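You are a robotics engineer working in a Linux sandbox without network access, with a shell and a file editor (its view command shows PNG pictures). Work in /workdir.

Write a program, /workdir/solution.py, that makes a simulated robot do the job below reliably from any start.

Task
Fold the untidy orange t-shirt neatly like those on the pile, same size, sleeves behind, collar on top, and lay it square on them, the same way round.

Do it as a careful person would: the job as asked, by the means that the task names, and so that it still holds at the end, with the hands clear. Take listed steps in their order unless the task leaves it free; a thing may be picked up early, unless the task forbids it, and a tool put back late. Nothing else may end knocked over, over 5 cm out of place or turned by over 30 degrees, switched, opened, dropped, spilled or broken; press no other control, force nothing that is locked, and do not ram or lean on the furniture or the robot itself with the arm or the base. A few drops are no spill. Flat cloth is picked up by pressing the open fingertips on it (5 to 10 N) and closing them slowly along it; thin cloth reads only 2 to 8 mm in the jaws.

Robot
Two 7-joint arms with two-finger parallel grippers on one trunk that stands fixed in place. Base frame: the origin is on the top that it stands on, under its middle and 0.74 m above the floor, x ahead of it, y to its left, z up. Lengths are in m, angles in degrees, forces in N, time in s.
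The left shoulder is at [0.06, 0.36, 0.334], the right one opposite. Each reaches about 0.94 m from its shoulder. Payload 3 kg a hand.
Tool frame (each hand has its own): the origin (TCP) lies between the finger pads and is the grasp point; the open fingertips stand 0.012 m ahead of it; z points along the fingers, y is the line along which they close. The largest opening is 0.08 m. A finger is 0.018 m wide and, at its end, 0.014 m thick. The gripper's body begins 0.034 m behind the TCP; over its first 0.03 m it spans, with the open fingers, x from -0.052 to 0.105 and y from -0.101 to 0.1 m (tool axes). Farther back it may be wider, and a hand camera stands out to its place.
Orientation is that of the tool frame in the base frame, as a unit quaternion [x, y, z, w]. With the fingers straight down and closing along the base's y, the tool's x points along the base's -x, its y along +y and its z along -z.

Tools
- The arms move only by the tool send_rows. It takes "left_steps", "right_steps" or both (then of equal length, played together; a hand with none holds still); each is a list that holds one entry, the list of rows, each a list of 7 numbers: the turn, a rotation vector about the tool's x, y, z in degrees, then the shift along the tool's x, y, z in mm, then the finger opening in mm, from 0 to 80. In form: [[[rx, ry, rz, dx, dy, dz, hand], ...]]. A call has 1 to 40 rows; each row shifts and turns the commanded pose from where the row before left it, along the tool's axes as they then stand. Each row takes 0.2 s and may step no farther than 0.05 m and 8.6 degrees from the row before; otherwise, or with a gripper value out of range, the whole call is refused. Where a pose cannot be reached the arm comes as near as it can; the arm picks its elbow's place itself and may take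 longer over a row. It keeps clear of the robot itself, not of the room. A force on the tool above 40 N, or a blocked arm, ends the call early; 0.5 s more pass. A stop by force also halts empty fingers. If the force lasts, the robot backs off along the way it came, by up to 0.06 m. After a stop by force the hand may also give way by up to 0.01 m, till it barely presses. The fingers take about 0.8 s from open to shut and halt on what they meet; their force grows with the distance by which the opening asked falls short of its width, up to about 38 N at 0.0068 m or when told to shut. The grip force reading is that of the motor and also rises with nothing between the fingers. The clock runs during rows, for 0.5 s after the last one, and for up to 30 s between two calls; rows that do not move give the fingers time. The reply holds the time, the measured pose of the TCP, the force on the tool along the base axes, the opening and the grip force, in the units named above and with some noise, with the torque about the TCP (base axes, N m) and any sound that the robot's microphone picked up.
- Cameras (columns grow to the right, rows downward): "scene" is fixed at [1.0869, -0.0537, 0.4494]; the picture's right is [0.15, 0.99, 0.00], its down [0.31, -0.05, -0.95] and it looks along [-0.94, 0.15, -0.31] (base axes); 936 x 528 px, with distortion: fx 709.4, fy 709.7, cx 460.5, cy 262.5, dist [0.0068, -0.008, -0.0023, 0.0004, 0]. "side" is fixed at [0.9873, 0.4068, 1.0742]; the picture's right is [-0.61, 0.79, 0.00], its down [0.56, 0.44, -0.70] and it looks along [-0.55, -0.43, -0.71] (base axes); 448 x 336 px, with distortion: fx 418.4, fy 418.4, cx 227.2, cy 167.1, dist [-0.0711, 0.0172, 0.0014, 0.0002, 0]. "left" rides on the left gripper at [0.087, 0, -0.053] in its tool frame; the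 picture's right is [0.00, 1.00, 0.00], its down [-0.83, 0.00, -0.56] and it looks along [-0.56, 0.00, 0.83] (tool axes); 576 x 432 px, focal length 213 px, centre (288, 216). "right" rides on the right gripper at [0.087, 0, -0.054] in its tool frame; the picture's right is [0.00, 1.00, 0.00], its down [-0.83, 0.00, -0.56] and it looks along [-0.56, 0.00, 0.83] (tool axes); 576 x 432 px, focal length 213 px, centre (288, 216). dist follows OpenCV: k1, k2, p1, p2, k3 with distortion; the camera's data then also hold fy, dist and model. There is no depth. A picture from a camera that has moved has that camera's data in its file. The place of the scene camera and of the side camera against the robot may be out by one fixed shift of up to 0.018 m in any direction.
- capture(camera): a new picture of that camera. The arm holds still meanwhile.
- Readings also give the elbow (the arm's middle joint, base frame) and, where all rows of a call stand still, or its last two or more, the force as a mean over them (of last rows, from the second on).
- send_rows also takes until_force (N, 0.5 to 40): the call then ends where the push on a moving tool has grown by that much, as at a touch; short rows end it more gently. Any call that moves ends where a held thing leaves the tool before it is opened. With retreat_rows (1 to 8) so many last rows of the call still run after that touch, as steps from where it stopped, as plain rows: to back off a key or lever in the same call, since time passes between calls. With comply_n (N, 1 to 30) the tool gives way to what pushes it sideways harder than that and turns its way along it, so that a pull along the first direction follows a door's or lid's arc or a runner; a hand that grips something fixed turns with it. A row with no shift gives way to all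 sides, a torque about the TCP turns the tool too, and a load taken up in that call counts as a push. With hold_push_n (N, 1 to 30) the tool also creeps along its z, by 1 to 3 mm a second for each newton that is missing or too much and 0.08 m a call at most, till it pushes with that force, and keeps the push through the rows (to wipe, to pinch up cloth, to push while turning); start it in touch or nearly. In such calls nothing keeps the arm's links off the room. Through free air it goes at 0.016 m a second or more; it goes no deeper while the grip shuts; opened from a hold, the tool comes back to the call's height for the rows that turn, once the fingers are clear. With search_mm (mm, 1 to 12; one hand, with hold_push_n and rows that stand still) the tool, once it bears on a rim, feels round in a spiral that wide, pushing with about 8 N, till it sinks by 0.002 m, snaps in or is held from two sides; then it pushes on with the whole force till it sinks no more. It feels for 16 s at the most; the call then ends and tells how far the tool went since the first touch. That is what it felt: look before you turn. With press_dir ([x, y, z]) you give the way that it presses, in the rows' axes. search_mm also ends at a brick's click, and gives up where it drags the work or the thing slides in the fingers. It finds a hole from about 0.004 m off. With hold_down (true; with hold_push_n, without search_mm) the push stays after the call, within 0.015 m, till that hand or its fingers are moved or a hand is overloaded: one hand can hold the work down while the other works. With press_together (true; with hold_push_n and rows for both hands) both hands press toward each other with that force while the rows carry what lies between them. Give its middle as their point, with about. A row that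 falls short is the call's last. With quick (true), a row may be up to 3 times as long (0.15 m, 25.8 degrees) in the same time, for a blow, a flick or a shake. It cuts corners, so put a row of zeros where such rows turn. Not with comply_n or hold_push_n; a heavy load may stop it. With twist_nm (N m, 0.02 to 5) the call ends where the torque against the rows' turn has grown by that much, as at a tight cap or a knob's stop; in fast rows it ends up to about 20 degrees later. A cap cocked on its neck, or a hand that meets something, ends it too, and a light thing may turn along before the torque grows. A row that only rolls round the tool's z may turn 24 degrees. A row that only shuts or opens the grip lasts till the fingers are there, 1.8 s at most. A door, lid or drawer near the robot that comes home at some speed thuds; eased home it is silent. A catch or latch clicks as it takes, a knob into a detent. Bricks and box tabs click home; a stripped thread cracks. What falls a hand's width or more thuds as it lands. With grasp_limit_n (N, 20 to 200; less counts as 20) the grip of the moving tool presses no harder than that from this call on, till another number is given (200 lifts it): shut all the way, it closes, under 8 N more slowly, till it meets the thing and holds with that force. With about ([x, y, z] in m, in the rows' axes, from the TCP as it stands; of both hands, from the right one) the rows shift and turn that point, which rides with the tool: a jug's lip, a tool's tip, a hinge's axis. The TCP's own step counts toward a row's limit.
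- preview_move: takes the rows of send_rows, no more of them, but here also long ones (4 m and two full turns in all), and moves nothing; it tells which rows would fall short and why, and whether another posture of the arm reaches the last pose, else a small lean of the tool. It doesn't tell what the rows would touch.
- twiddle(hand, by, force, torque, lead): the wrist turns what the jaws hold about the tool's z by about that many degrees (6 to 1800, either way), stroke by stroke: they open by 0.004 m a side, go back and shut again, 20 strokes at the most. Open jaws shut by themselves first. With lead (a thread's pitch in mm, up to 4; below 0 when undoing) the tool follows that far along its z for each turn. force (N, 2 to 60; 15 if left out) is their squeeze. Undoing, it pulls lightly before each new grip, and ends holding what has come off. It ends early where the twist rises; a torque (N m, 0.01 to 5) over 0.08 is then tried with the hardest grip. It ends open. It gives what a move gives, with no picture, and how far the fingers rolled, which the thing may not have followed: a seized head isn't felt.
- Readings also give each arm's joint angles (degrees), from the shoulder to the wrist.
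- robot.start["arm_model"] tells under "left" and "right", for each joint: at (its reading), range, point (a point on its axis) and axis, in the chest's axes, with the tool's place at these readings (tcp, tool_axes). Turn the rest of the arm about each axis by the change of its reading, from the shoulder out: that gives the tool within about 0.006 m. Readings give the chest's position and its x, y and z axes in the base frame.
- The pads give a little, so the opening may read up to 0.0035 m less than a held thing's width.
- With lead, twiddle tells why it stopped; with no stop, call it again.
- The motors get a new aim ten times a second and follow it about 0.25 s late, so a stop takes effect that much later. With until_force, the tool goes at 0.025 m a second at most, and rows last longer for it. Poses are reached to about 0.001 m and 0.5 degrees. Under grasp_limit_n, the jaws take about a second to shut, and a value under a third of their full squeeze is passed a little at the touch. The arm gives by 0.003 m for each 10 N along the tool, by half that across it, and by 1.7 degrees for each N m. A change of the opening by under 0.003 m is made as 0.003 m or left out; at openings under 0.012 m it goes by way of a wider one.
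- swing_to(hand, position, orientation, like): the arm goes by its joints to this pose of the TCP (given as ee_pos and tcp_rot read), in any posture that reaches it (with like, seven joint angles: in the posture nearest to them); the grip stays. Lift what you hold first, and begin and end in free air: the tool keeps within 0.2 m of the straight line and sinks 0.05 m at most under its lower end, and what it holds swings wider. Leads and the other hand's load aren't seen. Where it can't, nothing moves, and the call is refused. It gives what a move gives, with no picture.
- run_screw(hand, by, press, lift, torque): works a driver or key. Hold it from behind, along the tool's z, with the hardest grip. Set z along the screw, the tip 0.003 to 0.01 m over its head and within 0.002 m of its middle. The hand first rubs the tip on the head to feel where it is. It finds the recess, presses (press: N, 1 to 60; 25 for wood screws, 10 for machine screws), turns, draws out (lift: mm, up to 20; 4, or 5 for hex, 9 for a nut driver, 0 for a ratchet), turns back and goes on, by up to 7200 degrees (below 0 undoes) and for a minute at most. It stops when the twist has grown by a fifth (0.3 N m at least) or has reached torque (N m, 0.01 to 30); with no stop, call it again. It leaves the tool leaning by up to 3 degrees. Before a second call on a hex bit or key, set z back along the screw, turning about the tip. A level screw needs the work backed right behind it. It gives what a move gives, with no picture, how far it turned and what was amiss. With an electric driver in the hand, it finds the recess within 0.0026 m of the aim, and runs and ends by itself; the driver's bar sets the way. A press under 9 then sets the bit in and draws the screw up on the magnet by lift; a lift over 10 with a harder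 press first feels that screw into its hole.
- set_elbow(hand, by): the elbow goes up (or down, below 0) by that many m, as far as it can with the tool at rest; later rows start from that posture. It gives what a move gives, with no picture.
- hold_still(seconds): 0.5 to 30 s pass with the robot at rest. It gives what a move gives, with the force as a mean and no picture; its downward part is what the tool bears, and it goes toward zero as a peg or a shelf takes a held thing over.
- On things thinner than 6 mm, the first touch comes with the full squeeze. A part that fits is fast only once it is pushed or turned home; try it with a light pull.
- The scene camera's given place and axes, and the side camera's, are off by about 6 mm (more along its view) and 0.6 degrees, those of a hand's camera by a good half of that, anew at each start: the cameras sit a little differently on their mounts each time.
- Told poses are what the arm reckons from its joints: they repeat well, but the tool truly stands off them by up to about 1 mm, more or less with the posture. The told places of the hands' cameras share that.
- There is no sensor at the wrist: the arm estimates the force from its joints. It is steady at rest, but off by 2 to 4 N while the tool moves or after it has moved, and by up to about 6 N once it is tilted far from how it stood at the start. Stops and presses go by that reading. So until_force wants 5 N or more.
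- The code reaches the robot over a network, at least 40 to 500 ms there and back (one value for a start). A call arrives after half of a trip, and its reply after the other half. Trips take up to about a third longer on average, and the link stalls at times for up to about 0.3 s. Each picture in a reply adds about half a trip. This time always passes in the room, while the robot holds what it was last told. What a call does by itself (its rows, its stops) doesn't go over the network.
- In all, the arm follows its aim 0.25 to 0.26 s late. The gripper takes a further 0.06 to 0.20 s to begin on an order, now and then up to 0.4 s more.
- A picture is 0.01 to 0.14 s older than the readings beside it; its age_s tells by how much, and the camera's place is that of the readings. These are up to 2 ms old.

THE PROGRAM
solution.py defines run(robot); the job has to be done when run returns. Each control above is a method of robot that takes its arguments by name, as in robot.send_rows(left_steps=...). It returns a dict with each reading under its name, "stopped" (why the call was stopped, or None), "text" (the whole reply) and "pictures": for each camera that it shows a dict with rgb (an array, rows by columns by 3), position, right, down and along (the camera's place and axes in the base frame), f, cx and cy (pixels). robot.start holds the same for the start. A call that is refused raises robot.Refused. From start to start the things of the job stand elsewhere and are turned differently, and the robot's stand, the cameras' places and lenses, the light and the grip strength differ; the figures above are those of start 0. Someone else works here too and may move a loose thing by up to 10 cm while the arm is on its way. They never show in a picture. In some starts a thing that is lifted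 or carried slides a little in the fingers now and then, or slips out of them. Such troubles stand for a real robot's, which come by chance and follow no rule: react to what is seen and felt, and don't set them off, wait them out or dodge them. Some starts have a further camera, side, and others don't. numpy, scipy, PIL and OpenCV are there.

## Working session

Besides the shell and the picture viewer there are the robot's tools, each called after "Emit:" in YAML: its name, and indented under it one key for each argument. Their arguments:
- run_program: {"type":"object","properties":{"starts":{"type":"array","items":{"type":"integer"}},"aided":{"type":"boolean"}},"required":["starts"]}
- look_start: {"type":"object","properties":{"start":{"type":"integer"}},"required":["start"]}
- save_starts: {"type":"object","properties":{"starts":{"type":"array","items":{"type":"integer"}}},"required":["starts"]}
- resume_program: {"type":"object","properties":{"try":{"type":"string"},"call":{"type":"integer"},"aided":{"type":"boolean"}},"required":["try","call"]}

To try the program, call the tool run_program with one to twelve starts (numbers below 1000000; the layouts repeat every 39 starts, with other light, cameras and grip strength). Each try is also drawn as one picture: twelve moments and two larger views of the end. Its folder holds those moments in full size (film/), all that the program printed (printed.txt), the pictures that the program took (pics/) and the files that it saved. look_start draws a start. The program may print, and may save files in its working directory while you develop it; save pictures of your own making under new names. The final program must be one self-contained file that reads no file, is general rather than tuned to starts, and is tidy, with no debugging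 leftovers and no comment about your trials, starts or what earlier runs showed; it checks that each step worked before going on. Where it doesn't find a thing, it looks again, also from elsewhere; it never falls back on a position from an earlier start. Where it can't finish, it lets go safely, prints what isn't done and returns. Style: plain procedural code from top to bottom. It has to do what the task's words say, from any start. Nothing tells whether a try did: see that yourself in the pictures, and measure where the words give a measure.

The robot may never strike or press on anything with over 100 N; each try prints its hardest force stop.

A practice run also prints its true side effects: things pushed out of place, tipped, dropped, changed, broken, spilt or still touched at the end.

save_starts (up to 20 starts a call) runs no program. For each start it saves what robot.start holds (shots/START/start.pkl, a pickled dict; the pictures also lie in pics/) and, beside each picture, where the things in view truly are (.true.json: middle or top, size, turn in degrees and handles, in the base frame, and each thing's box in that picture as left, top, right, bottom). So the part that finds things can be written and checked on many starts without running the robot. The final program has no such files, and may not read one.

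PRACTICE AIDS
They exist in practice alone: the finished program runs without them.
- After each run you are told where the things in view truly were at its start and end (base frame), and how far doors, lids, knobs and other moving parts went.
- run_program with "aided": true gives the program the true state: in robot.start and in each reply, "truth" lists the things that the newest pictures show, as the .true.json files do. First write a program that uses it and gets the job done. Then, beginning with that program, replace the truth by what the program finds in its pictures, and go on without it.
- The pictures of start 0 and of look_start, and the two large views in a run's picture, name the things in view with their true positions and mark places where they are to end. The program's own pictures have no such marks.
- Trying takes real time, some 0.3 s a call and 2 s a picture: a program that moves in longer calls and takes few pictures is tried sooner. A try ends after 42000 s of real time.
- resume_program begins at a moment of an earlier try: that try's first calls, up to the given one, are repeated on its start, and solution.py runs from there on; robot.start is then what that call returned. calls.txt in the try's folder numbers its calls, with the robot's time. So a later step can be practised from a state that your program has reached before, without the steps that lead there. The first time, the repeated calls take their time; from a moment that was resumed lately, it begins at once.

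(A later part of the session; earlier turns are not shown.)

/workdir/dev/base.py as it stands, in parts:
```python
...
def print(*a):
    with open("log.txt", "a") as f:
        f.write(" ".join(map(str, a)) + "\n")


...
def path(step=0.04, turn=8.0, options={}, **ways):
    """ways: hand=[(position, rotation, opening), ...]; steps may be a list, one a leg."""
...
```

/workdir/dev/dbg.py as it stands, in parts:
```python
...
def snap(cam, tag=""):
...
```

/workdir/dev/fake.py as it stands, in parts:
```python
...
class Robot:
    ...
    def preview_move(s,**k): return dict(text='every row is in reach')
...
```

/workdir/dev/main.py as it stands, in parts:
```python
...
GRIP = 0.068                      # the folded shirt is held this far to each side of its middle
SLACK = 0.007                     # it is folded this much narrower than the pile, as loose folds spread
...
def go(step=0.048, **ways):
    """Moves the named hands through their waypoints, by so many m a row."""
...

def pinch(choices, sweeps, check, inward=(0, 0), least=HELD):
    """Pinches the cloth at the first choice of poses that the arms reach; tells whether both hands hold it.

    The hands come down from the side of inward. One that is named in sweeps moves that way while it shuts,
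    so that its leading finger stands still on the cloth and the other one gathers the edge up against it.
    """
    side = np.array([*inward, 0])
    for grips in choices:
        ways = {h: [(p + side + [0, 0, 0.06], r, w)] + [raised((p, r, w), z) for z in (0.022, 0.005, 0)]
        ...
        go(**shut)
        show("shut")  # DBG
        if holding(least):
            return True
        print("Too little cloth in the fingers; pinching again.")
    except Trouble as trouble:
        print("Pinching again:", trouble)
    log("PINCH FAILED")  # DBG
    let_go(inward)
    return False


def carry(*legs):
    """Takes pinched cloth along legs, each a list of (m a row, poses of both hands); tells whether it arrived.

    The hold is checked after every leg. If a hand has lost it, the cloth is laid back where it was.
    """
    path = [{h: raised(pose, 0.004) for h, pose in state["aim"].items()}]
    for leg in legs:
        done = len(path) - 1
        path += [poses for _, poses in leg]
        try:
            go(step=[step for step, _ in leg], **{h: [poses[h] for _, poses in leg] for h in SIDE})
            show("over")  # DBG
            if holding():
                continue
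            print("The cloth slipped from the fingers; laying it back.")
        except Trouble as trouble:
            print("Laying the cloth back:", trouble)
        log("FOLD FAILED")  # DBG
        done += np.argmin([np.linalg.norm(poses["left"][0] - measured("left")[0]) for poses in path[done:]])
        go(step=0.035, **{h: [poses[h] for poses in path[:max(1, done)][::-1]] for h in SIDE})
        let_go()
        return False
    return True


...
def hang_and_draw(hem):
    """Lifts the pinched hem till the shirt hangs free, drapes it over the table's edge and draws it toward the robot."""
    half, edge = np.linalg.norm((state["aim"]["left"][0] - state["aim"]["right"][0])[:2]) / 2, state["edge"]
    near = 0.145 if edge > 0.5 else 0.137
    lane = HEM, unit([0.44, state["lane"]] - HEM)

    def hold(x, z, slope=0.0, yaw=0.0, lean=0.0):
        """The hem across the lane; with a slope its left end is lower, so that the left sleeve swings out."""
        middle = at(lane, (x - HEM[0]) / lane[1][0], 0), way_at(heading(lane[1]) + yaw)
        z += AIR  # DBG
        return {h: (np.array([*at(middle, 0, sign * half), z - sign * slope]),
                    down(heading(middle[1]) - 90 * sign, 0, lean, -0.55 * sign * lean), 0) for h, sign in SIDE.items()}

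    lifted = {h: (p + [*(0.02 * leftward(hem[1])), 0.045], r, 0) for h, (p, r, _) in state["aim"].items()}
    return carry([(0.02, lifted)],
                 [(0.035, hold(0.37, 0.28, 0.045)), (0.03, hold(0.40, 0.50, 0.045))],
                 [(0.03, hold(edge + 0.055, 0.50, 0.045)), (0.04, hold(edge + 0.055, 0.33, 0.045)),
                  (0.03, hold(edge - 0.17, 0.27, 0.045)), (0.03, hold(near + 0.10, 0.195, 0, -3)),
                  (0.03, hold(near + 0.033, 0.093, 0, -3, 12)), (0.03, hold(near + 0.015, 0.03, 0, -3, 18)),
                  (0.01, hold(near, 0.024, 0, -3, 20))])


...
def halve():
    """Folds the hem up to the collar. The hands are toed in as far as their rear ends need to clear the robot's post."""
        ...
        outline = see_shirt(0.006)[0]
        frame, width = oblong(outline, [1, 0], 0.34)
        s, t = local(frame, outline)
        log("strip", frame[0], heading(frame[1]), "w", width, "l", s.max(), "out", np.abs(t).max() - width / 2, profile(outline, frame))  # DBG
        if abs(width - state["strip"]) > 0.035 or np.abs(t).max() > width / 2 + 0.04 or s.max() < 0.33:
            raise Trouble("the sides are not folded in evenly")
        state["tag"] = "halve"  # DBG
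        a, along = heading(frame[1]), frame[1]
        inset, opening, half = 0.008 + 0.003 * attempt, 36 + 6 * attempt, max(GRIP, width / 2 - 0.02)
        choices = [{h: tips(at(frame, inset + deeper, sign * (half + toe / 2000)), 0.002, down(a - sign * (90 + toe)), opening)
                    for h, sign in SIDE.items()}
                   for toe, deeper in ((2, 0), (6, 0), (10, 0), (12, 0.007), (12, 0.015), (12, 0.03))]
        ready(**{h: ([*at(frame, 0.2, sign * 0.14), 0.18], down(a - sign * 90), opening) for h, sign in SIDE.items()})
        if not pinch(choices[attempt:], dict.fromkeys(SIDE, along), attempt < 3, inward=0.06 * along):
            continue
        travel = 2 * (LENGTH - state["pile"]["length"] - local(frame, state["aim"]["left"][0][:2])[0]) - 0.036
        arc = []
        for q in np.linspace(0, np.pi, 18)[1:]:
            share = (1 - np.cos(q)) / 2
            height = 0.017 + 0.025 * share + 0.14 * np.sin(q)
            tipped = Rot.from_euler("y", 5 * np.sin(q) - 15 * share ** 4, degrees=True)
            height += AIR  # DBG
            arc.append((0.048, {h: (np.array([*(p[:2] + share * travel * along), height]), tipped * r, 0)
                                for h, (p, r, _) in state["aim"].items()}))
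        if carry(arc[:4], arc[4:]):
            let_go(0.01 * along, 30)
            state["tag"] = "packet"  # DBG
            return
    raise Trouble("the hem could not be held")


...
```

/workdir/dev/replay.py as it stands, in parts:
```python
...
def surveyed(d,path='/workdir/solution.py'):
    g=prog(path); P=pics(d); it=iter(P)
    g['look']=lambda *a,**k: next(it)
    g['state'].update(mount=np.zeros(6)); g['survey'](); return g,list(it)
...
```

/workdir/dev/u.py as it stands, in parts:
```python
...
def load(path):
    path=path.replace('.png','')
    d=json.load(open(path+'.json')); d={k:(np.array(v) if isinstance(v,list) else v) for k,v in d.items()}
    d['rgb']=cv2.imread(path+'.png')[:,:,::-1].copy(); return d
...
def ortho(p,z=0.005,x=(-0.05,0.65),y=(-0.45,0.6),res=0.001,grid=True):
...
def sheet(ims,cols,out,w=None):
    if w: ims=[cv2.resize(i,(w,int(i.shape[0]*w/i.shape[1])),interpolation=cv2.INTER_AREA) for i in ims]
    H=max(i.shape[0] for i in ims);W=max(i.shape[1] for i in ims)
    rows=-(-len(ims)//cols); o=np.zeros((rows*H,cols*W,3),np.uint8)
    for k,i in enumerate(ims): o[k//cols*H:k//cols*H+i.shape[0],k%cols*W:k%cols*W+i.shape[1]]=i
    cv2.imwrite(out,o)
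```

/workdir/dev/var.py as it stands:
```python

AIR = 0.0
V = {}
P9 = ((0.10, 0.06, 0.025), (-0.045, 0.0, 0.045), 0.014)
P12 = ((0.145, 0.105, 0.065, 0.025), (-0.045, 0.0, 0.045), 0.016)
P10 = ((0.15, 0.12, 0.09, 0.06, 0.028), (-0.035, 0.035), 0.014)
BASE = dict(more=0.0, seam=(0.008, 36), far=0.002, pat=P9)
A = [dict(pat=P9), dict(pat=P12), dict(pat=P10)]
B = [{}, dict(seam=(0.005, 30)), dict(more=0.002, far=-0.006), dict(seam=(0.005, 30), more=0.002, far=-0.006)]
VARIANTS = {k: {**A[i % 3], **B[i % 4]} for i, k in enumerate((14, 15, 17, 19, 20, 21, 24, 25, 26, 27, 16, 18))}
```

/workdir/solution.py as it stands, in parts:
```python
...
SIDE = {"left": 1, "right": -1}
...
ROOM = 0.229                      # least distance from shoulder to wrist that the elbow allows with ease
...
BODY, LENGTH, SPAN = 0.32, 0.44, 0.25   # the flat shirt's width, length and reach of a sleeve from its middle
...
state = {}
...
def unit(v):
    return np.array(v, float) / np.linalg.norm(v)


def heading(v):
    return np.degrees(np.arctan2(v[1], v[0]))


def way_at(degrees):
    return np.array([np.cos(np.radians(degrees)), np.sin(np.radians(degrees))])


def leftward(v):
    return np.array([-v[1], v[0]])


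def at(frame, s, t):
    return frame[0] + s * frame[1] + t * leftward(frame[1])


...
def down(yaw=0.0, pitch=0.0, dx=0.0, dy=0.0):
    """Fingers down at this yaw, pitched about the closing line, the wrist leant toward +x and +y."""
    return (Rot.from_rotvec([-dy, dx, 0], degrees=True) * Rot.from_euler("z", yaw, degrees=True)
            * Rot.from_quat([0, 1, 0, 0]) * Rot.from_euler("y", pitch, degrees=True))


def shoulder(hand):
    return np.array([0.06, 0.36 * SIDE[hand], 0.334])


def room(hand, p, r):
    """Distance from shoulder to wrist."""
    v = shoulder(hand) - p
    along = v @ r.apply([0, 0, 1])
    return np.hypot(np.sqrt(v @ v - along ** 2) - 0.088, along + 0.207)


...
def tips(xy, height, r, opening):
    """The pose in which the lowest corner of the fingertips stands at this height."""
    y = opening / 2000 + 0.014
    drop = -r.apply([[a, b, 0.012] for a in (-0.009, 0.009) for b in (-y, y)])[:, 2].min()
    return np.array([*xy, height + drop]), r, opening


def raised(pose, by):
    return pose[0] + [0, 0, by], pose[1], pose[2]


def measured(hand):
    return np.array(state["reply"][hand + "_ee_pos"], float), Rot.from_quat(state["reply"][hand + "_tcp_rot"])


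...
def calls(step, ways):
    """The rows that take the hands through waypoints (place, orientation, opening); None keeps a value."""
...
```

View /workdir/v/a.png

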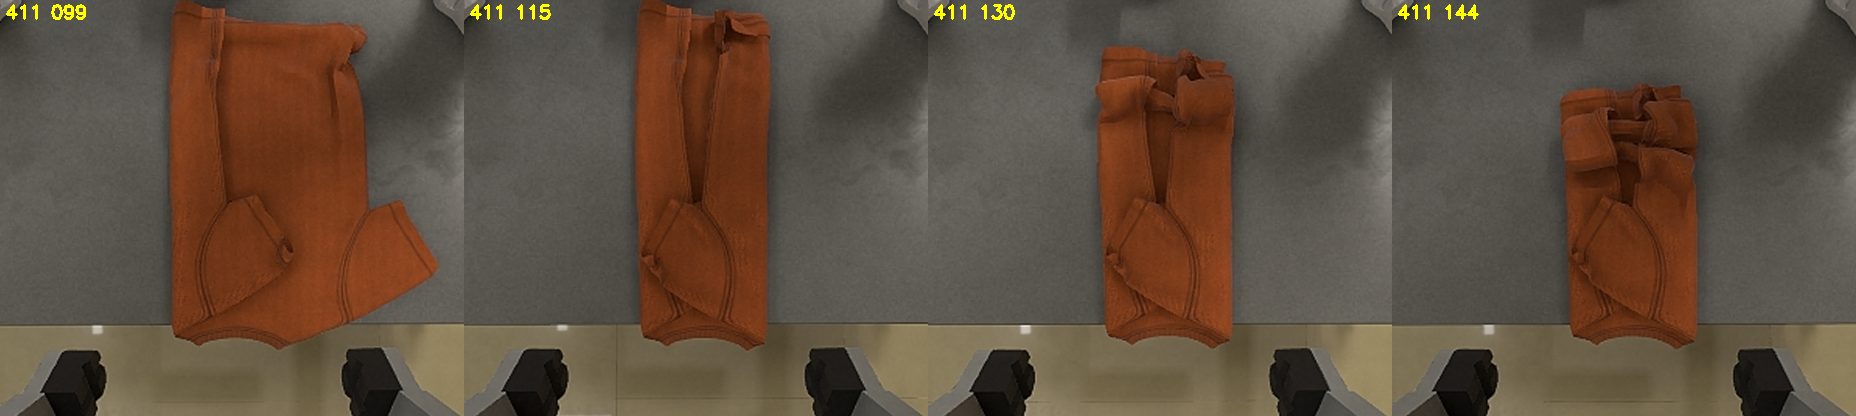

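```bash
cd /workdir; ls runs/050_start411/pics | tr '\n' ' '; ls runs/050_start411/film; cat dev/u.py; cat dev/replay.py
```

```text
000_left.json 000_left.png 000_right.json 000_right.png 000_scene.json 000_scene.png 000_side.json 000_side.png 003_left.json 003_left.png 007_left.json 007_left.png 010_left.json 010_left.png 014_left.json 014_left.png 017_left.json 017_left.png 025_left.json 025_left.png 037_left.json 037_left.png 043_left.json 043_left.png 055_left.json 055_left.png 061_left.json 061_left.png 075_left.json 075_left.png 083_left.json 083_left.png 088_left.json 088_left.png 099_left.json 099_left.png 104_left.json 104_left.png 115_left.json 115_left.png 122_left.json 122_left.png 130_left.json 130_left.png 136_left.json 136_left.png 144_left.json 144_left.png 00_0s.png
01_22s.png
02_35s.png
03_52s.png
04_71s.png
05_83s.png
06_105s.png
07_119s.png
08_146s.png
09_176s.png
10_200s.png
11_230s.png
import json,cv2,numpy as np,glob,os,sys
def load(path):
    path=path.replace('.png','')
    d=json.load(open(path+'.json')); d={k:(np.array(v) if isinstance(v,list) else v) for k,v in d.items()}
    d['rgb']=cv2.imread(path+'.png')[:,:,::-1].copy(); return d
def project(p,P):
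    d=P-p['position']; z=d@p['along']; z=np.where(z>1e-3,z,np.nan); x=d@p['right']/z; y=d@p['down']/z
    if 'dist' in p:
        k1,k2,p1,p2,k3=p['dist']; r=x*x+y*y; g=1+k1*r+k2*r*r
        x,y=x*g+2*p1*x*y+p2*(r+2*x*x),y*g+p1*(r+2*y*y)+2*p2*x*y
    return np.nan_to_num(np.stack([p['cx']+p['f']*x,p['cy']+p.get('fy',p['f'])*y],-1),nan=-99)
def ortho(p,z=0.005,x=(-0.05,0.65),y=(-0.45,0.6),res=0.001,grid=True):
    X,Y=np.meshgrid(np.arange(*x,res),np.arange(*y,res),indexing='ij')
    uv=project(p,np.stack([X,Y,X*0+z],-1)).astype(np.float32)-0.5
    im=cv2.remap(p['rgb'],uv[...,0],uv[...,1],cv2.INTER_CUBIC)[:,:,::-1].copy()
    if grid:
        for a in np.arange(np.ceil(x[0]*10),x[1]*10)/10:
            cv2.putText(im,'%.1f'%a,(0,int((a-x[0])/res)+4),0,0.4,(0,255,255),1)
            for b in np.arange(np.ceil(y[0]*10),y[1]*10)/10:
                cv2.drawMarker(im,(int(round((b-y[0])/res)),int(round((a-x[0])/res))),(255,255,0),cv2.MARKER_CROSS,6,1)
                cv2.putText(im,'%.1f'%b,(int((b-y[0])/res)-10,12),0,0.4,(0,255,255),1)
    return im
def sheet(ims,cols,out,w=None):
    if w: ims=[cv2.resize(i,(w,int(i.shape[0]*w/i.shape[1])),interpolation=cv2.INTER_AREA) for i in ims]
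    H=max(i.shape[0] for i in ims);W=max(i.shape[1] for i in ims)
    rows=-(-len(ims)//cols); o=np.zeros((rows*H,cols*W,3),np.uint8)
    for k,i in enumerate(ims): o[k//cols*H:k//cols*H+i.shape[0],k%cols*W:k%cols*W+i.shape[1]]=i
    cv2.imwrite(out,o)
# offline: rerun the vision of an unaided try on its saved pictures
import sys,glob,numpy as np
sys.path.insert(0,'/workdir/dev'); from u import load
def pics(d):
    return [load(f) for f in sorted(glob.glob(d+'/*_left.png'))[1:]]
def prog(path='/workdir/solution.py'):
    g={}; exec(open(path).read(),g); return g
def surveyed(d,path='/workdir/solution.py'):
    g=prog(path); P=pics(d); it=iter(P)
    g['look']=lambda *a,**k: next(it)
    g['state'].update(mount=np.zeros(6)); g['survey'](); return g,list(it)
if __name__=='__main__':
    for d in sorted(glob.glob(sys.argv[1]+'/*')):
        g,P=surveyed(d); st=g['state']; out=[]
        for p in P:
            if abs(p['position'][2]-0.42)>0.01 or abs(p['position'][1]-st['lane'])>0.02: continue
            g['look']=lambda *a,**k: p
            try:
                o=g['see_shirt'](0.006)[0]; fr,w=g['oblong'](o,[1,0],0.34); s,t=g['local'](fr,o)
                if abs(w-0.18)<0.03 and s.max()>0.33: out.append((fr[0].round(4).tolist(),round(g['heading'](fr[1]),1),round(w,4)))
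            except Exception as e: pass
        print(d[-3:],'edge %.3f lane %.3f'%(st['edge'],st['lane']),out[:1],len(out))
```

```bash
cd /workdir; python3 - <<'E'
import sys; sys.path.insert(0,'dev'); from u import *
d='runs/050_start411/pics/'
ims=[]
for n in ('017','037','055','061','075','083','115','130'):
    p=load(d+n+'_left.png'); print(n,p['position'].round(3))
    im=ortho(p,0.006,(-0.02,0.55),(-0.30,0.35),0.0014,True); cv2.putText(im,n,(5,38),0,0.6,(0,255,255),2); ims.append(im)
sheet(ims,4,'v/a.png')
ims=[]
for n in ('025','043','122','136'):
    p=load(d+n+'_left.png'); print(n,p['position'].round(3)); ims.append(p['rgb'][:,:,::-1])
sheet(ims,2,'v/b.png')
E
```

```text
017 [0.361 0.    0.419]
037 [0.362 0.001 0.418]
055 [0.361 0.    0.419]
061 [0.105 0.218 0.177]
075 [0.402 0.    0.418]
083 [ 0.4  -0.    0.42]
115 [0.396 0.002 0.42 ]
130 [0.401 0.    0.42 ]
025 [0.104 0.229 0.176]
043 [0.103 0.228 0.176]
122 [0.16  0.166 0.134]
136 [0.213 0.169 0.127]
```

View /workdir/v/a.png

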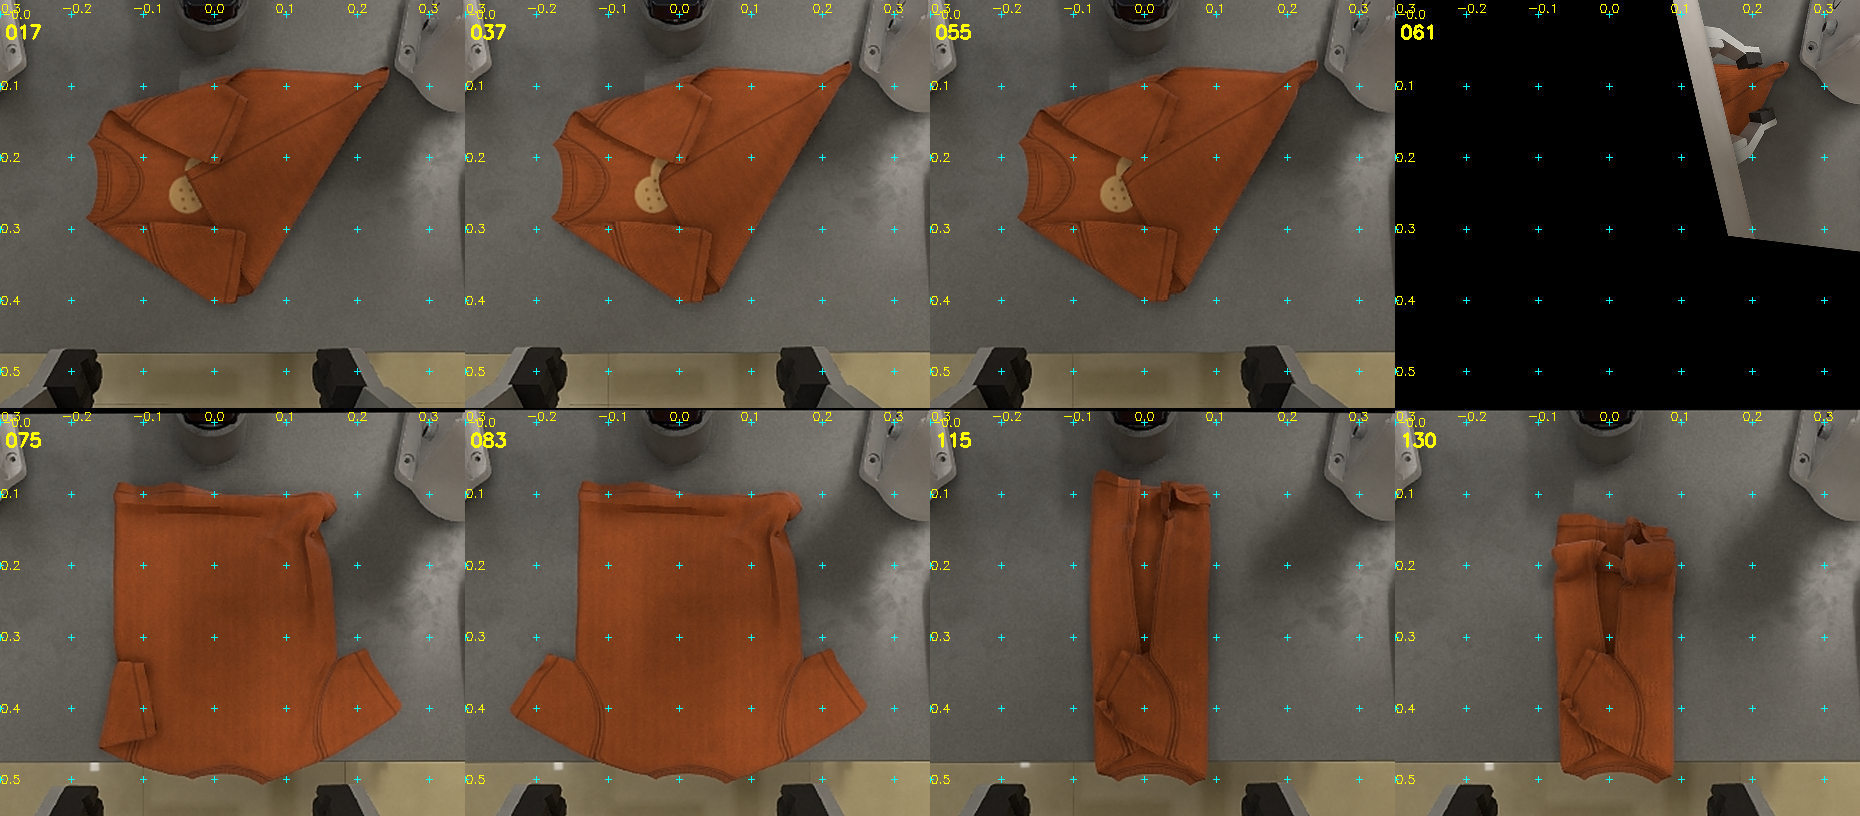

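```bash
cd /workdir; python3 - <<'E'
import sys; sys.path.insert(0,'dev')
from replay import *
g,P=surveyed('keep/050/411'); st=g['state']
print(st['mount'].round(5).tolist(), st['edge'], st['lane'], st['pile'])
for k in (0,2,4):
    p=P[k]; g['look']=lambda *a,**k: p
    hem=g['hem_of_untidy'](g['see_shirt'](0.008,0.36)[0]); print(p['position'].round(3),hem[0].round(4).tolist(),hem[1].round(4).tolist())
E
cat > dev/probe1.py <<'E'


def run(robot):
    state.update(robot=robot, reply=robot.start, mount=np.zeros(6), aim={})
    for h in SIDE:
        state["aim"][h] = (*measured(h), round(1000 * robot.start[h + "_width"]))
    hem = np.array([0.086, 0.243]), unit([0.505, -0.863])
    corner, tip = at(hem, BODY - 0.0175, -0.002), at(hem, 0.008, -0.004)
    a = heading(hem[1]); sweep = way_at(a + 125)
    yaw = np.clip(heading(tip - shoulder("left")[:2]), a - 20, a + 20)
    tilt = next((t for t in range(60) if room("left", np.array([*tip, 0.016]), down(yaw, t)) >= ROOM), 60)
    print(yaw, tilt)
    side = np.array([0.02, -0.02, 0])
    for more, along in ((0, 0), (5, 0.002), (8, 0.002), (8, 0.007), (11, 0.010)):
        grips = {"right": tips(corner - 0.0135 * sweep, 0.0045, down(a + 215), 27),
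                 "left": tips(tip + along * hem[1], 0.0018, down(yaw, tilt + more), 40)}
        ways = {h: [(p + side + [0, 0, 0.06], r, w)] + [raised((p, r, w), z) for z in (0.022, 0.005, 0)] for h, (p, r, w) in grips.items()}
        for name, shift in (("none", None), ("left", 0.02 * leftward(hem[1])), ("up", np.zeros(2)), ("inward", side[:2]), ("x", np.array([0.02, 0]))):
            w2 = {h: way + ([] if shift is None else [(way[-1][0] + [*(shift / 3), 0.015], None, 0), (way[-1][0] + [*(2 * shift / 3), 0.03], None, 0), (way[-1][0] + [*shift, 0.045], None, 0)]) for h, way in ways.items()}
            steps = next(calls(0.048, w2))[1]
            text = robot.preview_move(**steps)["text"]
            print(more, along, name, len(steps["left_steps"][0]), text[:420].replace("\n", " | "))
E
cat keep/sol_050.py dev/probe1.py > solution.py; python3 -m py_compile solution.py
```

```text
[0.00324, 0.00115, -0.00475, 7e-05, -0.00246, -0.00107] 0.478 0.0 {'frame': (array([0.38046065, 0.48313549]), array([-0.9999071 , -0.01363022])), 'width': np.float64(0.17644355434677933), 'length': np.float64(0.21319242621489412), 'top': np.float64(0.0566178739712197), 'mark': array([0.31359759, 0.48070177]), 'middle': array([0.27387434, 0.48168256])}
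[0.361 0.    0.419] [0.086, 0.2423] [0.5082, -0.8612]
[0.362 0.001 0.418] [0.0863, 0.2362] [0.5491, -0.8357]
[0.361 0.    0.419] [0.0837, 0.2371] [0.5493, -0.8356]
```

Emit:
resume_program:
  try: "050_start411"
  call: 17

```text
start 411: the program ran to its end; ended at 32 s after 25 calls; force stops 0; side effects: none; picture: runs/051_start411/film.png
truly, at the start (base frame, m): orange t-shirt middle [0.225, 0.024, 0.006], its own corners (two of the hem, then the upper outer ends) [[0.222, -0.038, 0.013], [0.073, 0.247, 0.013], [0.211, -0.001, 0.017], [0.306, 0.037, 0.021]], the middle of its top edge [0.231, -0.163, 0.002], 60% lying open; folded orange t-shirt middle [0.273, 0.482, 0.052], turned 90.0 degrees; folded orange t-shirt middle [0.26, 0.483, 0.031], turned 91.0 degrees; folded orange t-shirt middle [0.269, 0.48, 0.01], turned 89.0 degrees
truly, at the end (base frame, m): orange t-shirt middle [0.225, 0.024, 0.006], its own corners (two of the hem, then the upper outer ends) [[0.222, -0.038, 0.013], [0.073, 0.247, 0.013], [0.211, -0.001, 0.017], [0.306, 0.037, 0.021]], the middle of its top edge [0.231, -0.163, 0.002], 60% lying open; folded orange t-shirt middle [0.273, 0.482, 0.052], turned 90.0 degrees; folded orange t-shirt middle [0.26, 0.483, 0.031], turned 91.0 degrees; folded orange t-shirt middle [0.269, 0.48, 0.01], turned 89.0 degrees
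-78.0775579184674 43
0 0 none 10 left hand would fall short: row 8, 9, 10 (row 8: the arm would meet the robot's body; short by 0.018 m and 0.0 degrees; no clear posture reaches the last pose from here; it does with the tool turned by [9.0, 10.0, 7.0] degrees about the base axes)
0 0 left 13 left hand would fall short: row 8, 9, 10 (row 8: the arm would meet the robot's body; short by 0.018 m and 0.0 degrees; another posture of the arm reaches the last pose)
0 0 up 13 left hand would fall short: row 8, 9, 10 (row 8: the arm would meet the robot's body; short by 0.018 m and 0.0 degrees; another posture of the arm reaches the last pose)
0 0 inward 13 left hand would fall short: row 8, 9, 10 (row 8: the arm would meet the robot's body; short by 0.018 m and 0.0 degrees; another posture of the arm reaches the last pose)
0 0 x 13 left hand would fall short: row 8, 9, 10 (row 8: the arm would meet the robot's body; short by 0.018 m and 0.0 degrees; another posture of the arm reaches the last pose)
5 0.002 none 10 every row is in reach
5 0.002 left 13 left hand would fall short: row 11, 12, 13 (row 11: the arm would meet the robot's body; short by 0.015 m and 0.0 degrees; another posture of the arm reaches the last pose)
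5 0.002 up 13 every row is in reach
5 0.002 inward 13 every row is in reach
5 0.002 x 13 every row is in reach
8 0.002 none 10 every row is in reach
8 0.002 left 13 every row is in reach
8 0.002 up 13 every row is in reach
8 0.002 inward 13 every row is in reach
8 0.002 x 13 every row is in reach
8 0.007 none 10 every row is in reach
8 0.007 left 13 every row is in reach
8 0.007 up 13 every row is in reach
8 0.007 inward 13 every row is in reach
8 0.007 x 13 every row is in reach
11 0.01 none 10 every row is in reach
11 0.01 left 13 every row is in reach
11 0.01 up 13 every row is in reach
11 0.01 inward 13 every row is in reach
11 0.01 x 13 every row is in reach
```

```bash
cd /workdir
cat > dev/s411.py <<'E'


def begin(robot):
    state.update(robot=robot, reply=robot.start, mount=np.array([0.00324, 0.00115, -0.00475, 7e-05, -0.00246, -0.00107]), aim={},
                 edge=0.478, lane=0.0, strip=0.17644 - SLACK,
                 pile={'frame': (np.array([0.38046065, 0.48313549]), np.array([-0.9999071, -0.01363022])), 'width': 0.17644, 'length': 0.21319,
                       'top': 0.05662, 'mark': np.array([0.31359759, 0.48070177]), 'middle': np.array([0.27387434, 0.48168256])})
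    for h in SIDE:
        state["aim"][h] = (*measured(h), round(1000 * robot.start[h + "_width"]))
E
cat > dev/probe2.py <<'E'


_show = show
def show(tag="", hands=("left", "right")):
    _show(tag, hands)
    if tag in ("down", "shut"):
        for c in ("left", "right", "scene"): snap(c, tag)

class Stop(BaseException): pass
def let_go(*a, **k): raise Stop()
def carry(*a, **k): raise Stop()

def run(robot):
    begin(robot)
    try: halve()
    except Stop: pass
    print(open("log.txt").read())
E
cat dev/main.py dev/dbg.py dev/dbg2.py dev/var.py dev/s411.py dev/probe2.py > solution.py; python3 -m py_compile solution.py
```

```text
(no output)
```

Emit:
resume_program:
  try: "050_start411"
  call: 91

```text
start 411: the program ran to its end; ended at 199 s after 18 calls; force stops 0; side effects: gift tee is still touched; picture: runs/052_start411/film.png
truly, at the start (base frame, m): orange t-shirt middle [0.225, 0.024, 0.006], its own corners (two of the hem, then the upper outer ends) [[0.222, -0.038, 0.013], [0.073, 0.247, 0.013], [0.211, -0.001, 0.017], [0.306, 0.037, 0.021]], the middle of its top edge [0.231, -0.163, 0.002], 60% lying open; folded orange t-shirt middle [0.273, 0.482, 0.052], turned 90.0 degrees; folded orange t-shirt middle [0.26, 0.483, 0.031], turned 91.0 degrees; folded orange t-shirt middle [0.269, 0.48, 0.01], turned 89.0 degrees
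truly, at the end (base frame, m): orange t-shirt middle [0.298, 0.012, 0.007], its own corners (two of the hem, then the upper outer ends) [[0.099, -0.02, 0.029], [0.106, 0.05, 0.036], [0.398, -0.05, 0.021], [0.391, 0.049, 0.016]], the middle of its top edge [0.495, 0.018, -0.006], 47% lying open; folding chart middle [-0.16, 0.15, 0.098], turned 90.0 degrees; folded orange t-shirt middle [0.269, 0.48, 0.01], turned 89.0 degrees; folded orange t-shirt middle [0.26, 0.483, 0.031], turned 91.0 degrees; folded orange t-shirt middle [0.273, 0.482, 0.052], turned 90.0 degrees
Too little cloth in the fingers; pinching again.
strip [0.0808, 0.0132] -0.5 w 0.1655 l 0.4277 out 0.0029 [[-82, 83], [-83, 84], [-83, 84], [-83, 82], [-82, 81], [-79, 83], [-78, 82], [-75, 83]]
# ready t=185.3 real=1461 
    l [0.2818, 0.1515, 0.1801] e [0.0, 0.0, 0.0] F [0.4, -1.3, -0.1] w 0.0799 0.0 [45, -28, -2, 172, -2, 35, -46]
# ready t=188.0 real=1467 
    r [0.2793, -0.1287, 0.1798] e [0.0, 0.0, 0.0] F [0.0, -0.2, 1.4] w 0.0799 0.0 [46, -24, 1, 170, 1, 35, -44]
preview right hand would fall short: row 7, 8, 9 (row 7: the arm would meet the robot's body; short by 0.011 m and 0.0 degrees; no clear posture reaches the last pose from here; it does with the tool turned by [0.0, 15.0, 0.0] degrees about the base axes)
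overlap 0.8953
# down t=193.8 real=1516 
    l [0.0896, 0.0835, 0.0177] e [0.1, -0.6, 3.7] F [-0.6, 1.6, 11.5] w 0.036 0.1 [90, 16, -11, 172, -20, -8, 3]
    r [0.0889, -0.0574, 0.0164] e [0.7, 0.5, 2.4] F [-0.1, -1.2, 5.0] w 0.0357 0.2 [84, 17, -6, 168, -26, -5, 9]
# shut t=197.4 real=1591 
    l [0.1068, 0.0827, 0.0182] e [-0.7, -1.2, 3.4] F [-3.3, 0.2, 7.8] w 0.0 27.3 [85, 16, -10, 171, -23, -7, 1]
    r [0.1067, -0.0576, 0.0162] e [0.5, 0.5, 2.2] F [-3.2, 0.2, 8.2] w 0.0037 32.4 [81, 17, -7, 167, -28, -5, 7]
PINCH FAILED
```

```bash
cd /workdir; ls runs/052_start411; python3 - <<'E'
import sys; sys.path.insert(0,'dev'); from u import *
fs=sorted(glob.glob('runs/052_start411/s0*.png')); print(fs)
ims=[]
for f in fs:
    if 'down' in f or 'shut' in f:
        im=cv2.imread(f)
        if 'scene' not in f: im=cv2.resize(im[150:432,130:450],None,fx=2,fy=2,interpolation=cv2.INTER_CUBIC)
        else: im=cv2.resize(im,(640,361))
        cv2.putText(im,f.split('/')[-1],(5,18),0,0.6,(0,255,255),2); ims.append(im)
sheet(ims,3,'v/a.png')
E
```

```text
calls.txt
film
film.png
log.txt
pics
printed.txt
s01__left.json
s01__left.png
s02_halve_left.json
s02_halve_left.png
s03_down_left.json
s03_down_left.png
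s04_down_right.json
s04_down_right.png
s05_down_scene.json
s05_down_scene.png
s06_shut_left.json
s06_shut_left.png
s07_shut_right.json
s07_shut_right.png
s08_shut_scene.json
s08_shut_scene.png
solution.py
['runs/052_start411/s01__left.png', 'runs/052_start411/s02_halve_left.png', 'runs/052_start411/s03_down_left.png', 'runs/052_start411/s04_down_right.png', 'runs/052_start411/s05_down_scene.png', 'runs/052_start411/s06_shut_left.png', 'runs/052_start411/s07_shut_right.png', 'runs/052_start411/s08_shut_scene.png']
```

View /workdir/v/a.png

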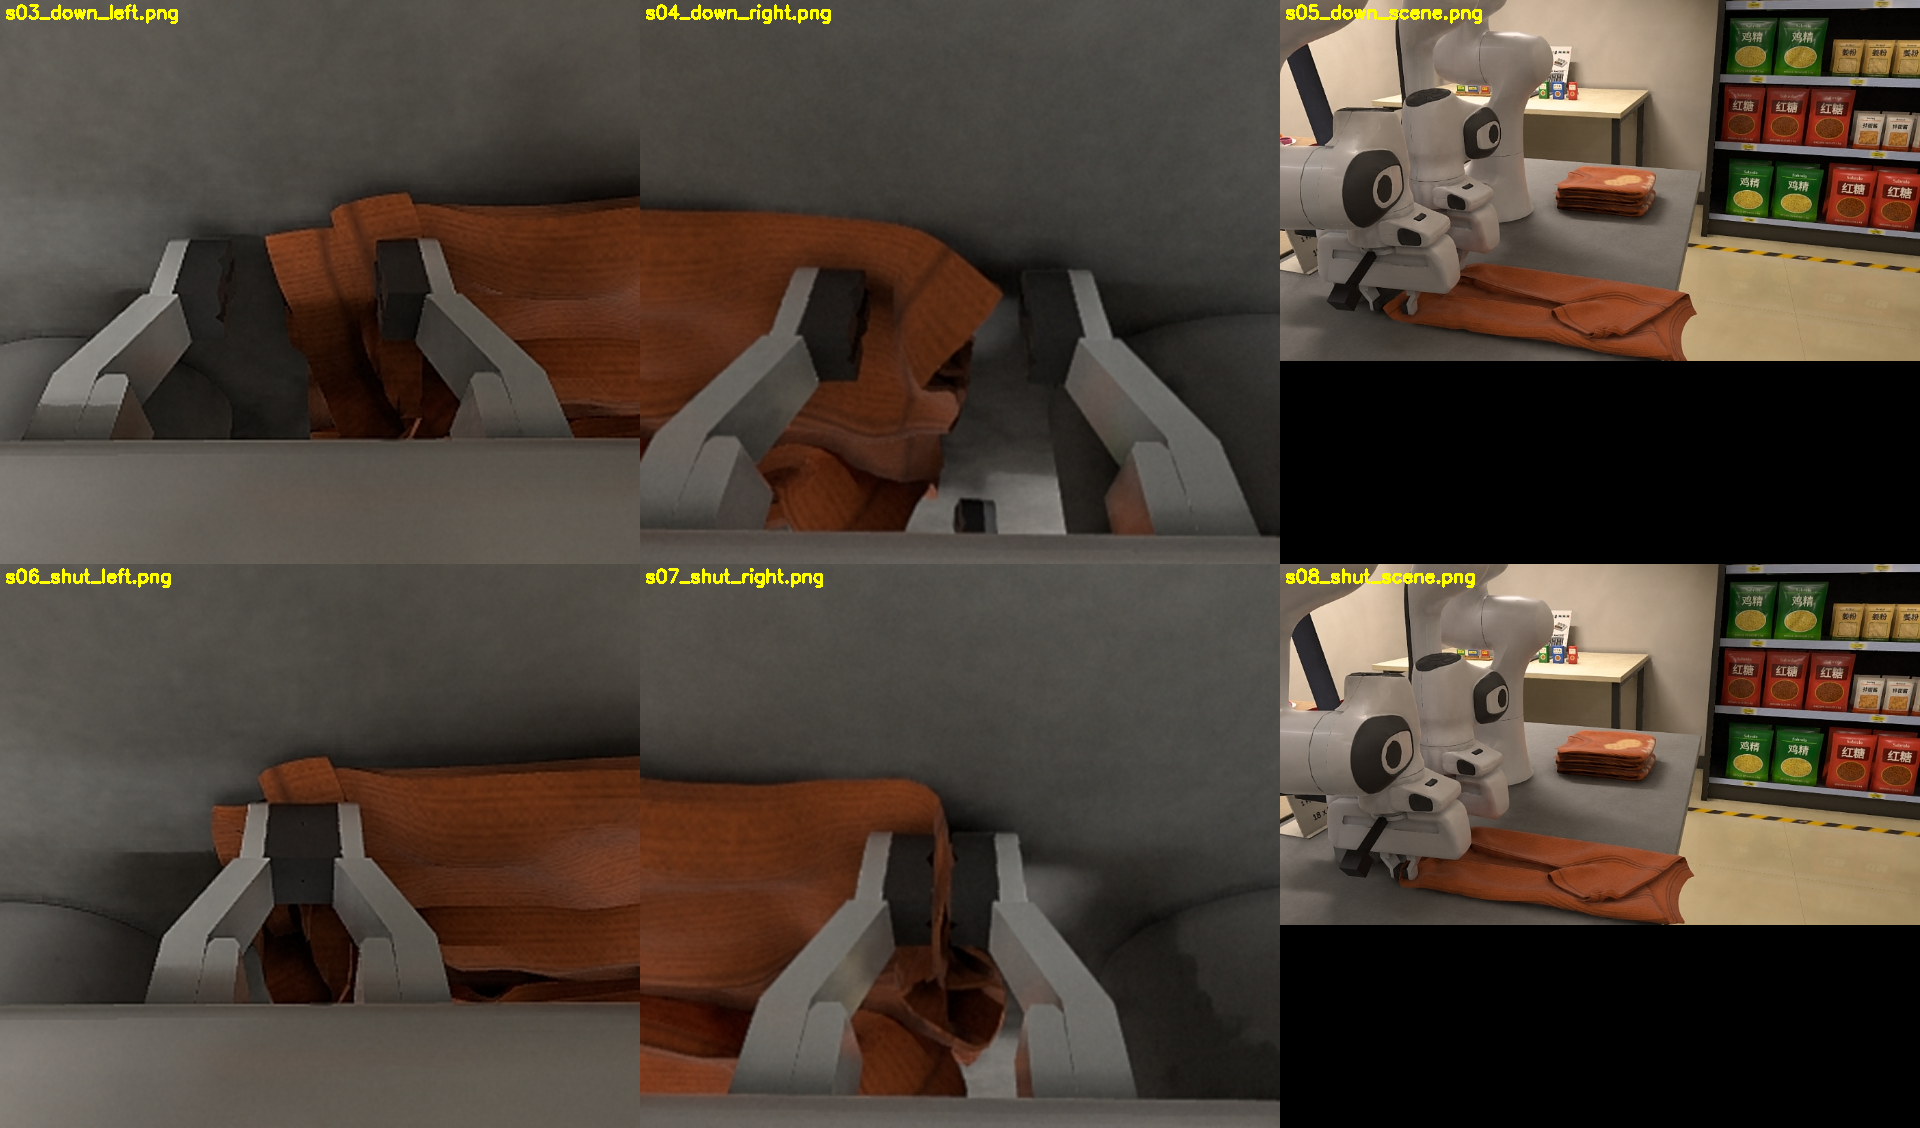

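```bash
cd /workdir
python3 - <<'E'
s=open('dev/main.py').read()
def rep(a,b):
    global s
    assert s.count(a)==1,(a,s.count(a)); s=s.replace(a,b)
rep('''def pinch(choices, sweeps''','''def back_off(inward):
    """Gives up a pinch: frees the cloth, rises clear of it and leaves toward the side that the hands came from."""
    go(step=0.015, **{h: [(p + [0, 0, 0.006], None, None), (None, None, 28), (p + [0, 0, 0.025], None, None),
                          (p + [*inward, 0.06], None, None), (p + [*inward, 0.13], None, None)]
                      for h, (p, _, _) in state["aim"].items()})


def pinch(choices, sweeps''')
rep('''    let_go(inward)
''','''    back_off(inward)
''')
rep('def carry(*legs):','def carry(*legs, inward=(0, 0)):')
rep('''        let_go()
        return False''','''        back_off(inward)
        return False''')
rep('''    lifted = {h: (p + [*(0.02 * leftward(hem[1])), 0.045], r, 0) for h, (p, r, _) in state["aim"].items()}
''','''    shift = 0.02 * leftward(hem[1])
    shifts = {"right": shift, "left": (shift[0], min(0, shift[1]))}   # the left hand keeps off its arm's base
    lifted = {h: (p + [*shifts[h], 0.045], r, 0) for h, (p, r, _) in state["aim"].items()}
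''')
rep('''        inset, opening, half = 0.008 + 0.003 * attempt, 36 + 6 * attempt, max(GRIP, width / 2 - 0.02)
''','''        inset, opening, half = 0.008 + 0.007 * attempt, 36 + 12 * attempt, max(GRIP, width / 2 - 0.02)
''')
rep('if carry(arc[:4], arc[4:]):','if carry(arc[:4], arc[4:], inward=0.06 * along):')
open('dev/main.py','w').write(s)
E
cat > dev/probe3.py <<'E'


_show = show
def show(tag="", hands=("left", "right")):
    _show(tag, hands)
    if tag in ("shut",) and state["tag"] == "halve":
        for c in ("left", "right"): snap(c, tag)

def run(robot):
    begin(robot)
    try:
        for step in (halve, stack, pat_flat, inspect): step()
        print("done")
    except Trouble as t: print("TROUBLE", t)
    print(open("log.txt").read())
E
cat dev/main.py dev/dbg.py dev/dbg2.py dev/var.py dev/s411.py dev/probe3.py > solution.py; python3 -m py_compile solution.py
```

```text
(no output)
```

Emit:
resume_program:
  try: "050_start411"
  call: 91

```text
start 411: the program ran to its end; ended at 307 s after 68 calls; force stops 0; side effects: none; picture: runs/053_start411/film.png
truly, at the start (base frame, m): orange t-shirt middle [0.225, 0.024, 0.006], its own corners (two of the hem, then the upper outer ends) [[0.222, -0.038, 0.013], [0.073, 0.247, 0.013], [0.211, -0.001, 0.017], [0.306, 0.037, 0.021]], the middle of its top edge [0.231, -0.163, 0.002], 60% lying open; folded orange t-shirt middle [0.273, 0.482, 0.052], turned 90.0 degrees; folded orange t-shirt middle [0.26, 0.483, 0.031], turned 91.0 degrees; folded orange t-shirt middle [0.269, 0.48, 0.01], turned 89.0 degrees
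truly, at the end (base frame, m): orange t-shirt middle [0.299, 0.486, 0.073], its own corners (two of the hem, then the upper outer ends) [[0.187, 0.439, 0.073], [0.189, 0.527, 0.081], [0.286, 0.423, 0.075], [0.289, 0.528, 0.075]], the middle of its top edge [0.193, 0.489, 0.081], 26% lying open; folded orange t-shirt middle [0.273, 0.482, 0.052], turned 90.0 degrees; folded orange t-shirt middle [0.26, 0.483, 0.031], turned 91.0 degrees; folded orange t-shirt middle [0.269, 0.48, 0.01], turned 89.0 degrees
, 32, 171, 25, 25, -46]
    r [0.1666, -0.0606, 0.1146] e [0.3, 0.4, 0.0] F [-1.7, 0.0, 0.7] w 0.0041 39.1 [39, -11, 36, 169, 25, 23, -45]
# over t=226.2 real=513 
    l [0.4621, 0.0818, 0.0411] e [0.5, 0.8, -0.9] F [-0.6, 0.0, -0.2] w 0.0048 41.4 [38, 25, -9, 140, -54, 5, -12]
    r [0.4624, -0.0621, 0.0418] e [0.8, -1.1, -0.2] F [-3.0, 0.2, 0.5] w 0.0041 38.9 [38, 26, -6, 138, -51, 7, -13]
pile [0.379, 0.4818] -179.7098 w 0.1769 l 0.2132 z 0.0566 mark [0.0651, 0.0012]
packet [0.31, 0.0065] 0.0 w 0.173 l 0.212 out 0.003 [[-84, 86], [-87, 87], [-86, 86], [-84, 87]]
# ready t=241.9 real=642 
    l [0.3218, 0.0749, 0.0781] e [0.0, 0.0, 0.0] F [-0.6, 0.7, -0.1] w 0.0799 0.1 [25, 9, 17, 161, -25, 4, -24]
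# ready t=244.6 real=649 
    r [0.3221, -0.0617, 0.0782] e [0.0, 0.0, 0.0] F [-2.1, -0.9, 1.4] w 0.0796 0.2 [26, 10, 17, 160, -22, 2, -26]
overlap 0.8721
# down t=249.2 real=715 
    l [0.3221, 0.0738, 0.0195] e [0.1, -0.7, 1.8] F [-0.8, 0.3, 4.4] w 0.0401 0.0 [48, 22, -8, 156, -36, -6, -14]
    r [0.3224, -0.0612, 0.0191] e [0.4, 0.3, 1.2] F [-2.4, -1.1, 4.0] w 0.0394 0.0 [48, 23, -6, 156, -29, -8, -18]
# shut t=250.6 real=777 
    l [0.3227, 0.0737, 0.0209] e [0.7, -0.8, 3.2] F [-0.4, -0.9, 9.7] w 0.0065 41.5 [49, 22, -9, 156, -36, -7, -14]
    r [0.3232, -0.0604, 0.0211] e [1.2, 1.1, 3.2] F [-1.3, -0.7, 7.6] w 0.0071 40.5 [48, 23, -6, 156, -29, -8, -18]
# over t=252.2 real=836 
    l [0.3399, 0.0747, 0.0796] e [-0.1, 0.2, -0.4] F [0.9, -1.7, -0.4] w 0.0061 41.4 [22, 10, 18, 159, -25, 5, -26]
    r [0.3396, -0.0618, 0.079] e [-0.4, -0.3, -1.0] F [-2.7, -1.8, 2.1] w 0.0071 40.5 [23, 11, 18, 158, -23, 4, -27]
# over t=258.4 real=1027 
    l [0.174, 0.5507, 0.3113] e [-0.6, -0.1, -0.3] F [1.0, -4.3, -1.1] w 0.0058 40.6 [-18, -19, -15, 149, -27, 112, -110]
    r [0.179, 0.4127, 0.3105] e [3.7, 1.9, -1.1] F [-1.4, -2.2, 0.7] w 0.0061 40.7 [38, 58, 54, 70, 27, 61, -17]
# above t=258.4 real=1027 
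    l [0.174, 0.5507, 0.3113] e [-0.6, -0.1, -0.3] F [1.0, -4.3, -1.1] w 0.0058 40.6 [-18, -19, -15, 149, -27, 112, -110]
    r [0.179, 0.4127, 0.3105] e [3.7, 1.9, -1.1] F [-1.4, -2.2, 0.7] w 0.0061 40.7 [38, 58, 54, 70, 27, 61, -17]
# end t=263.5 real=1204 
    l [0.3665, 0.5516, 0.0956] e [-1.1, -0.2, -1.0] F [0.1, -2.6, -1.1] w 0.0058 41.0 [-15, 12, -14, 142, -4, 57, -113]
    r [0.3707, 0.4126, 0.0952] e [2.4, 0.8, -1.4] F [-4.4, 0.8, 2.6] w 0.0058 41.1 [43, 73, 36, 56, 10, 45, -36]
grown 0.0256
final 0.0766 s -0.0178 -0.0076 t -0.0036 0.0006 mark [0.0446, -0.0172]
```

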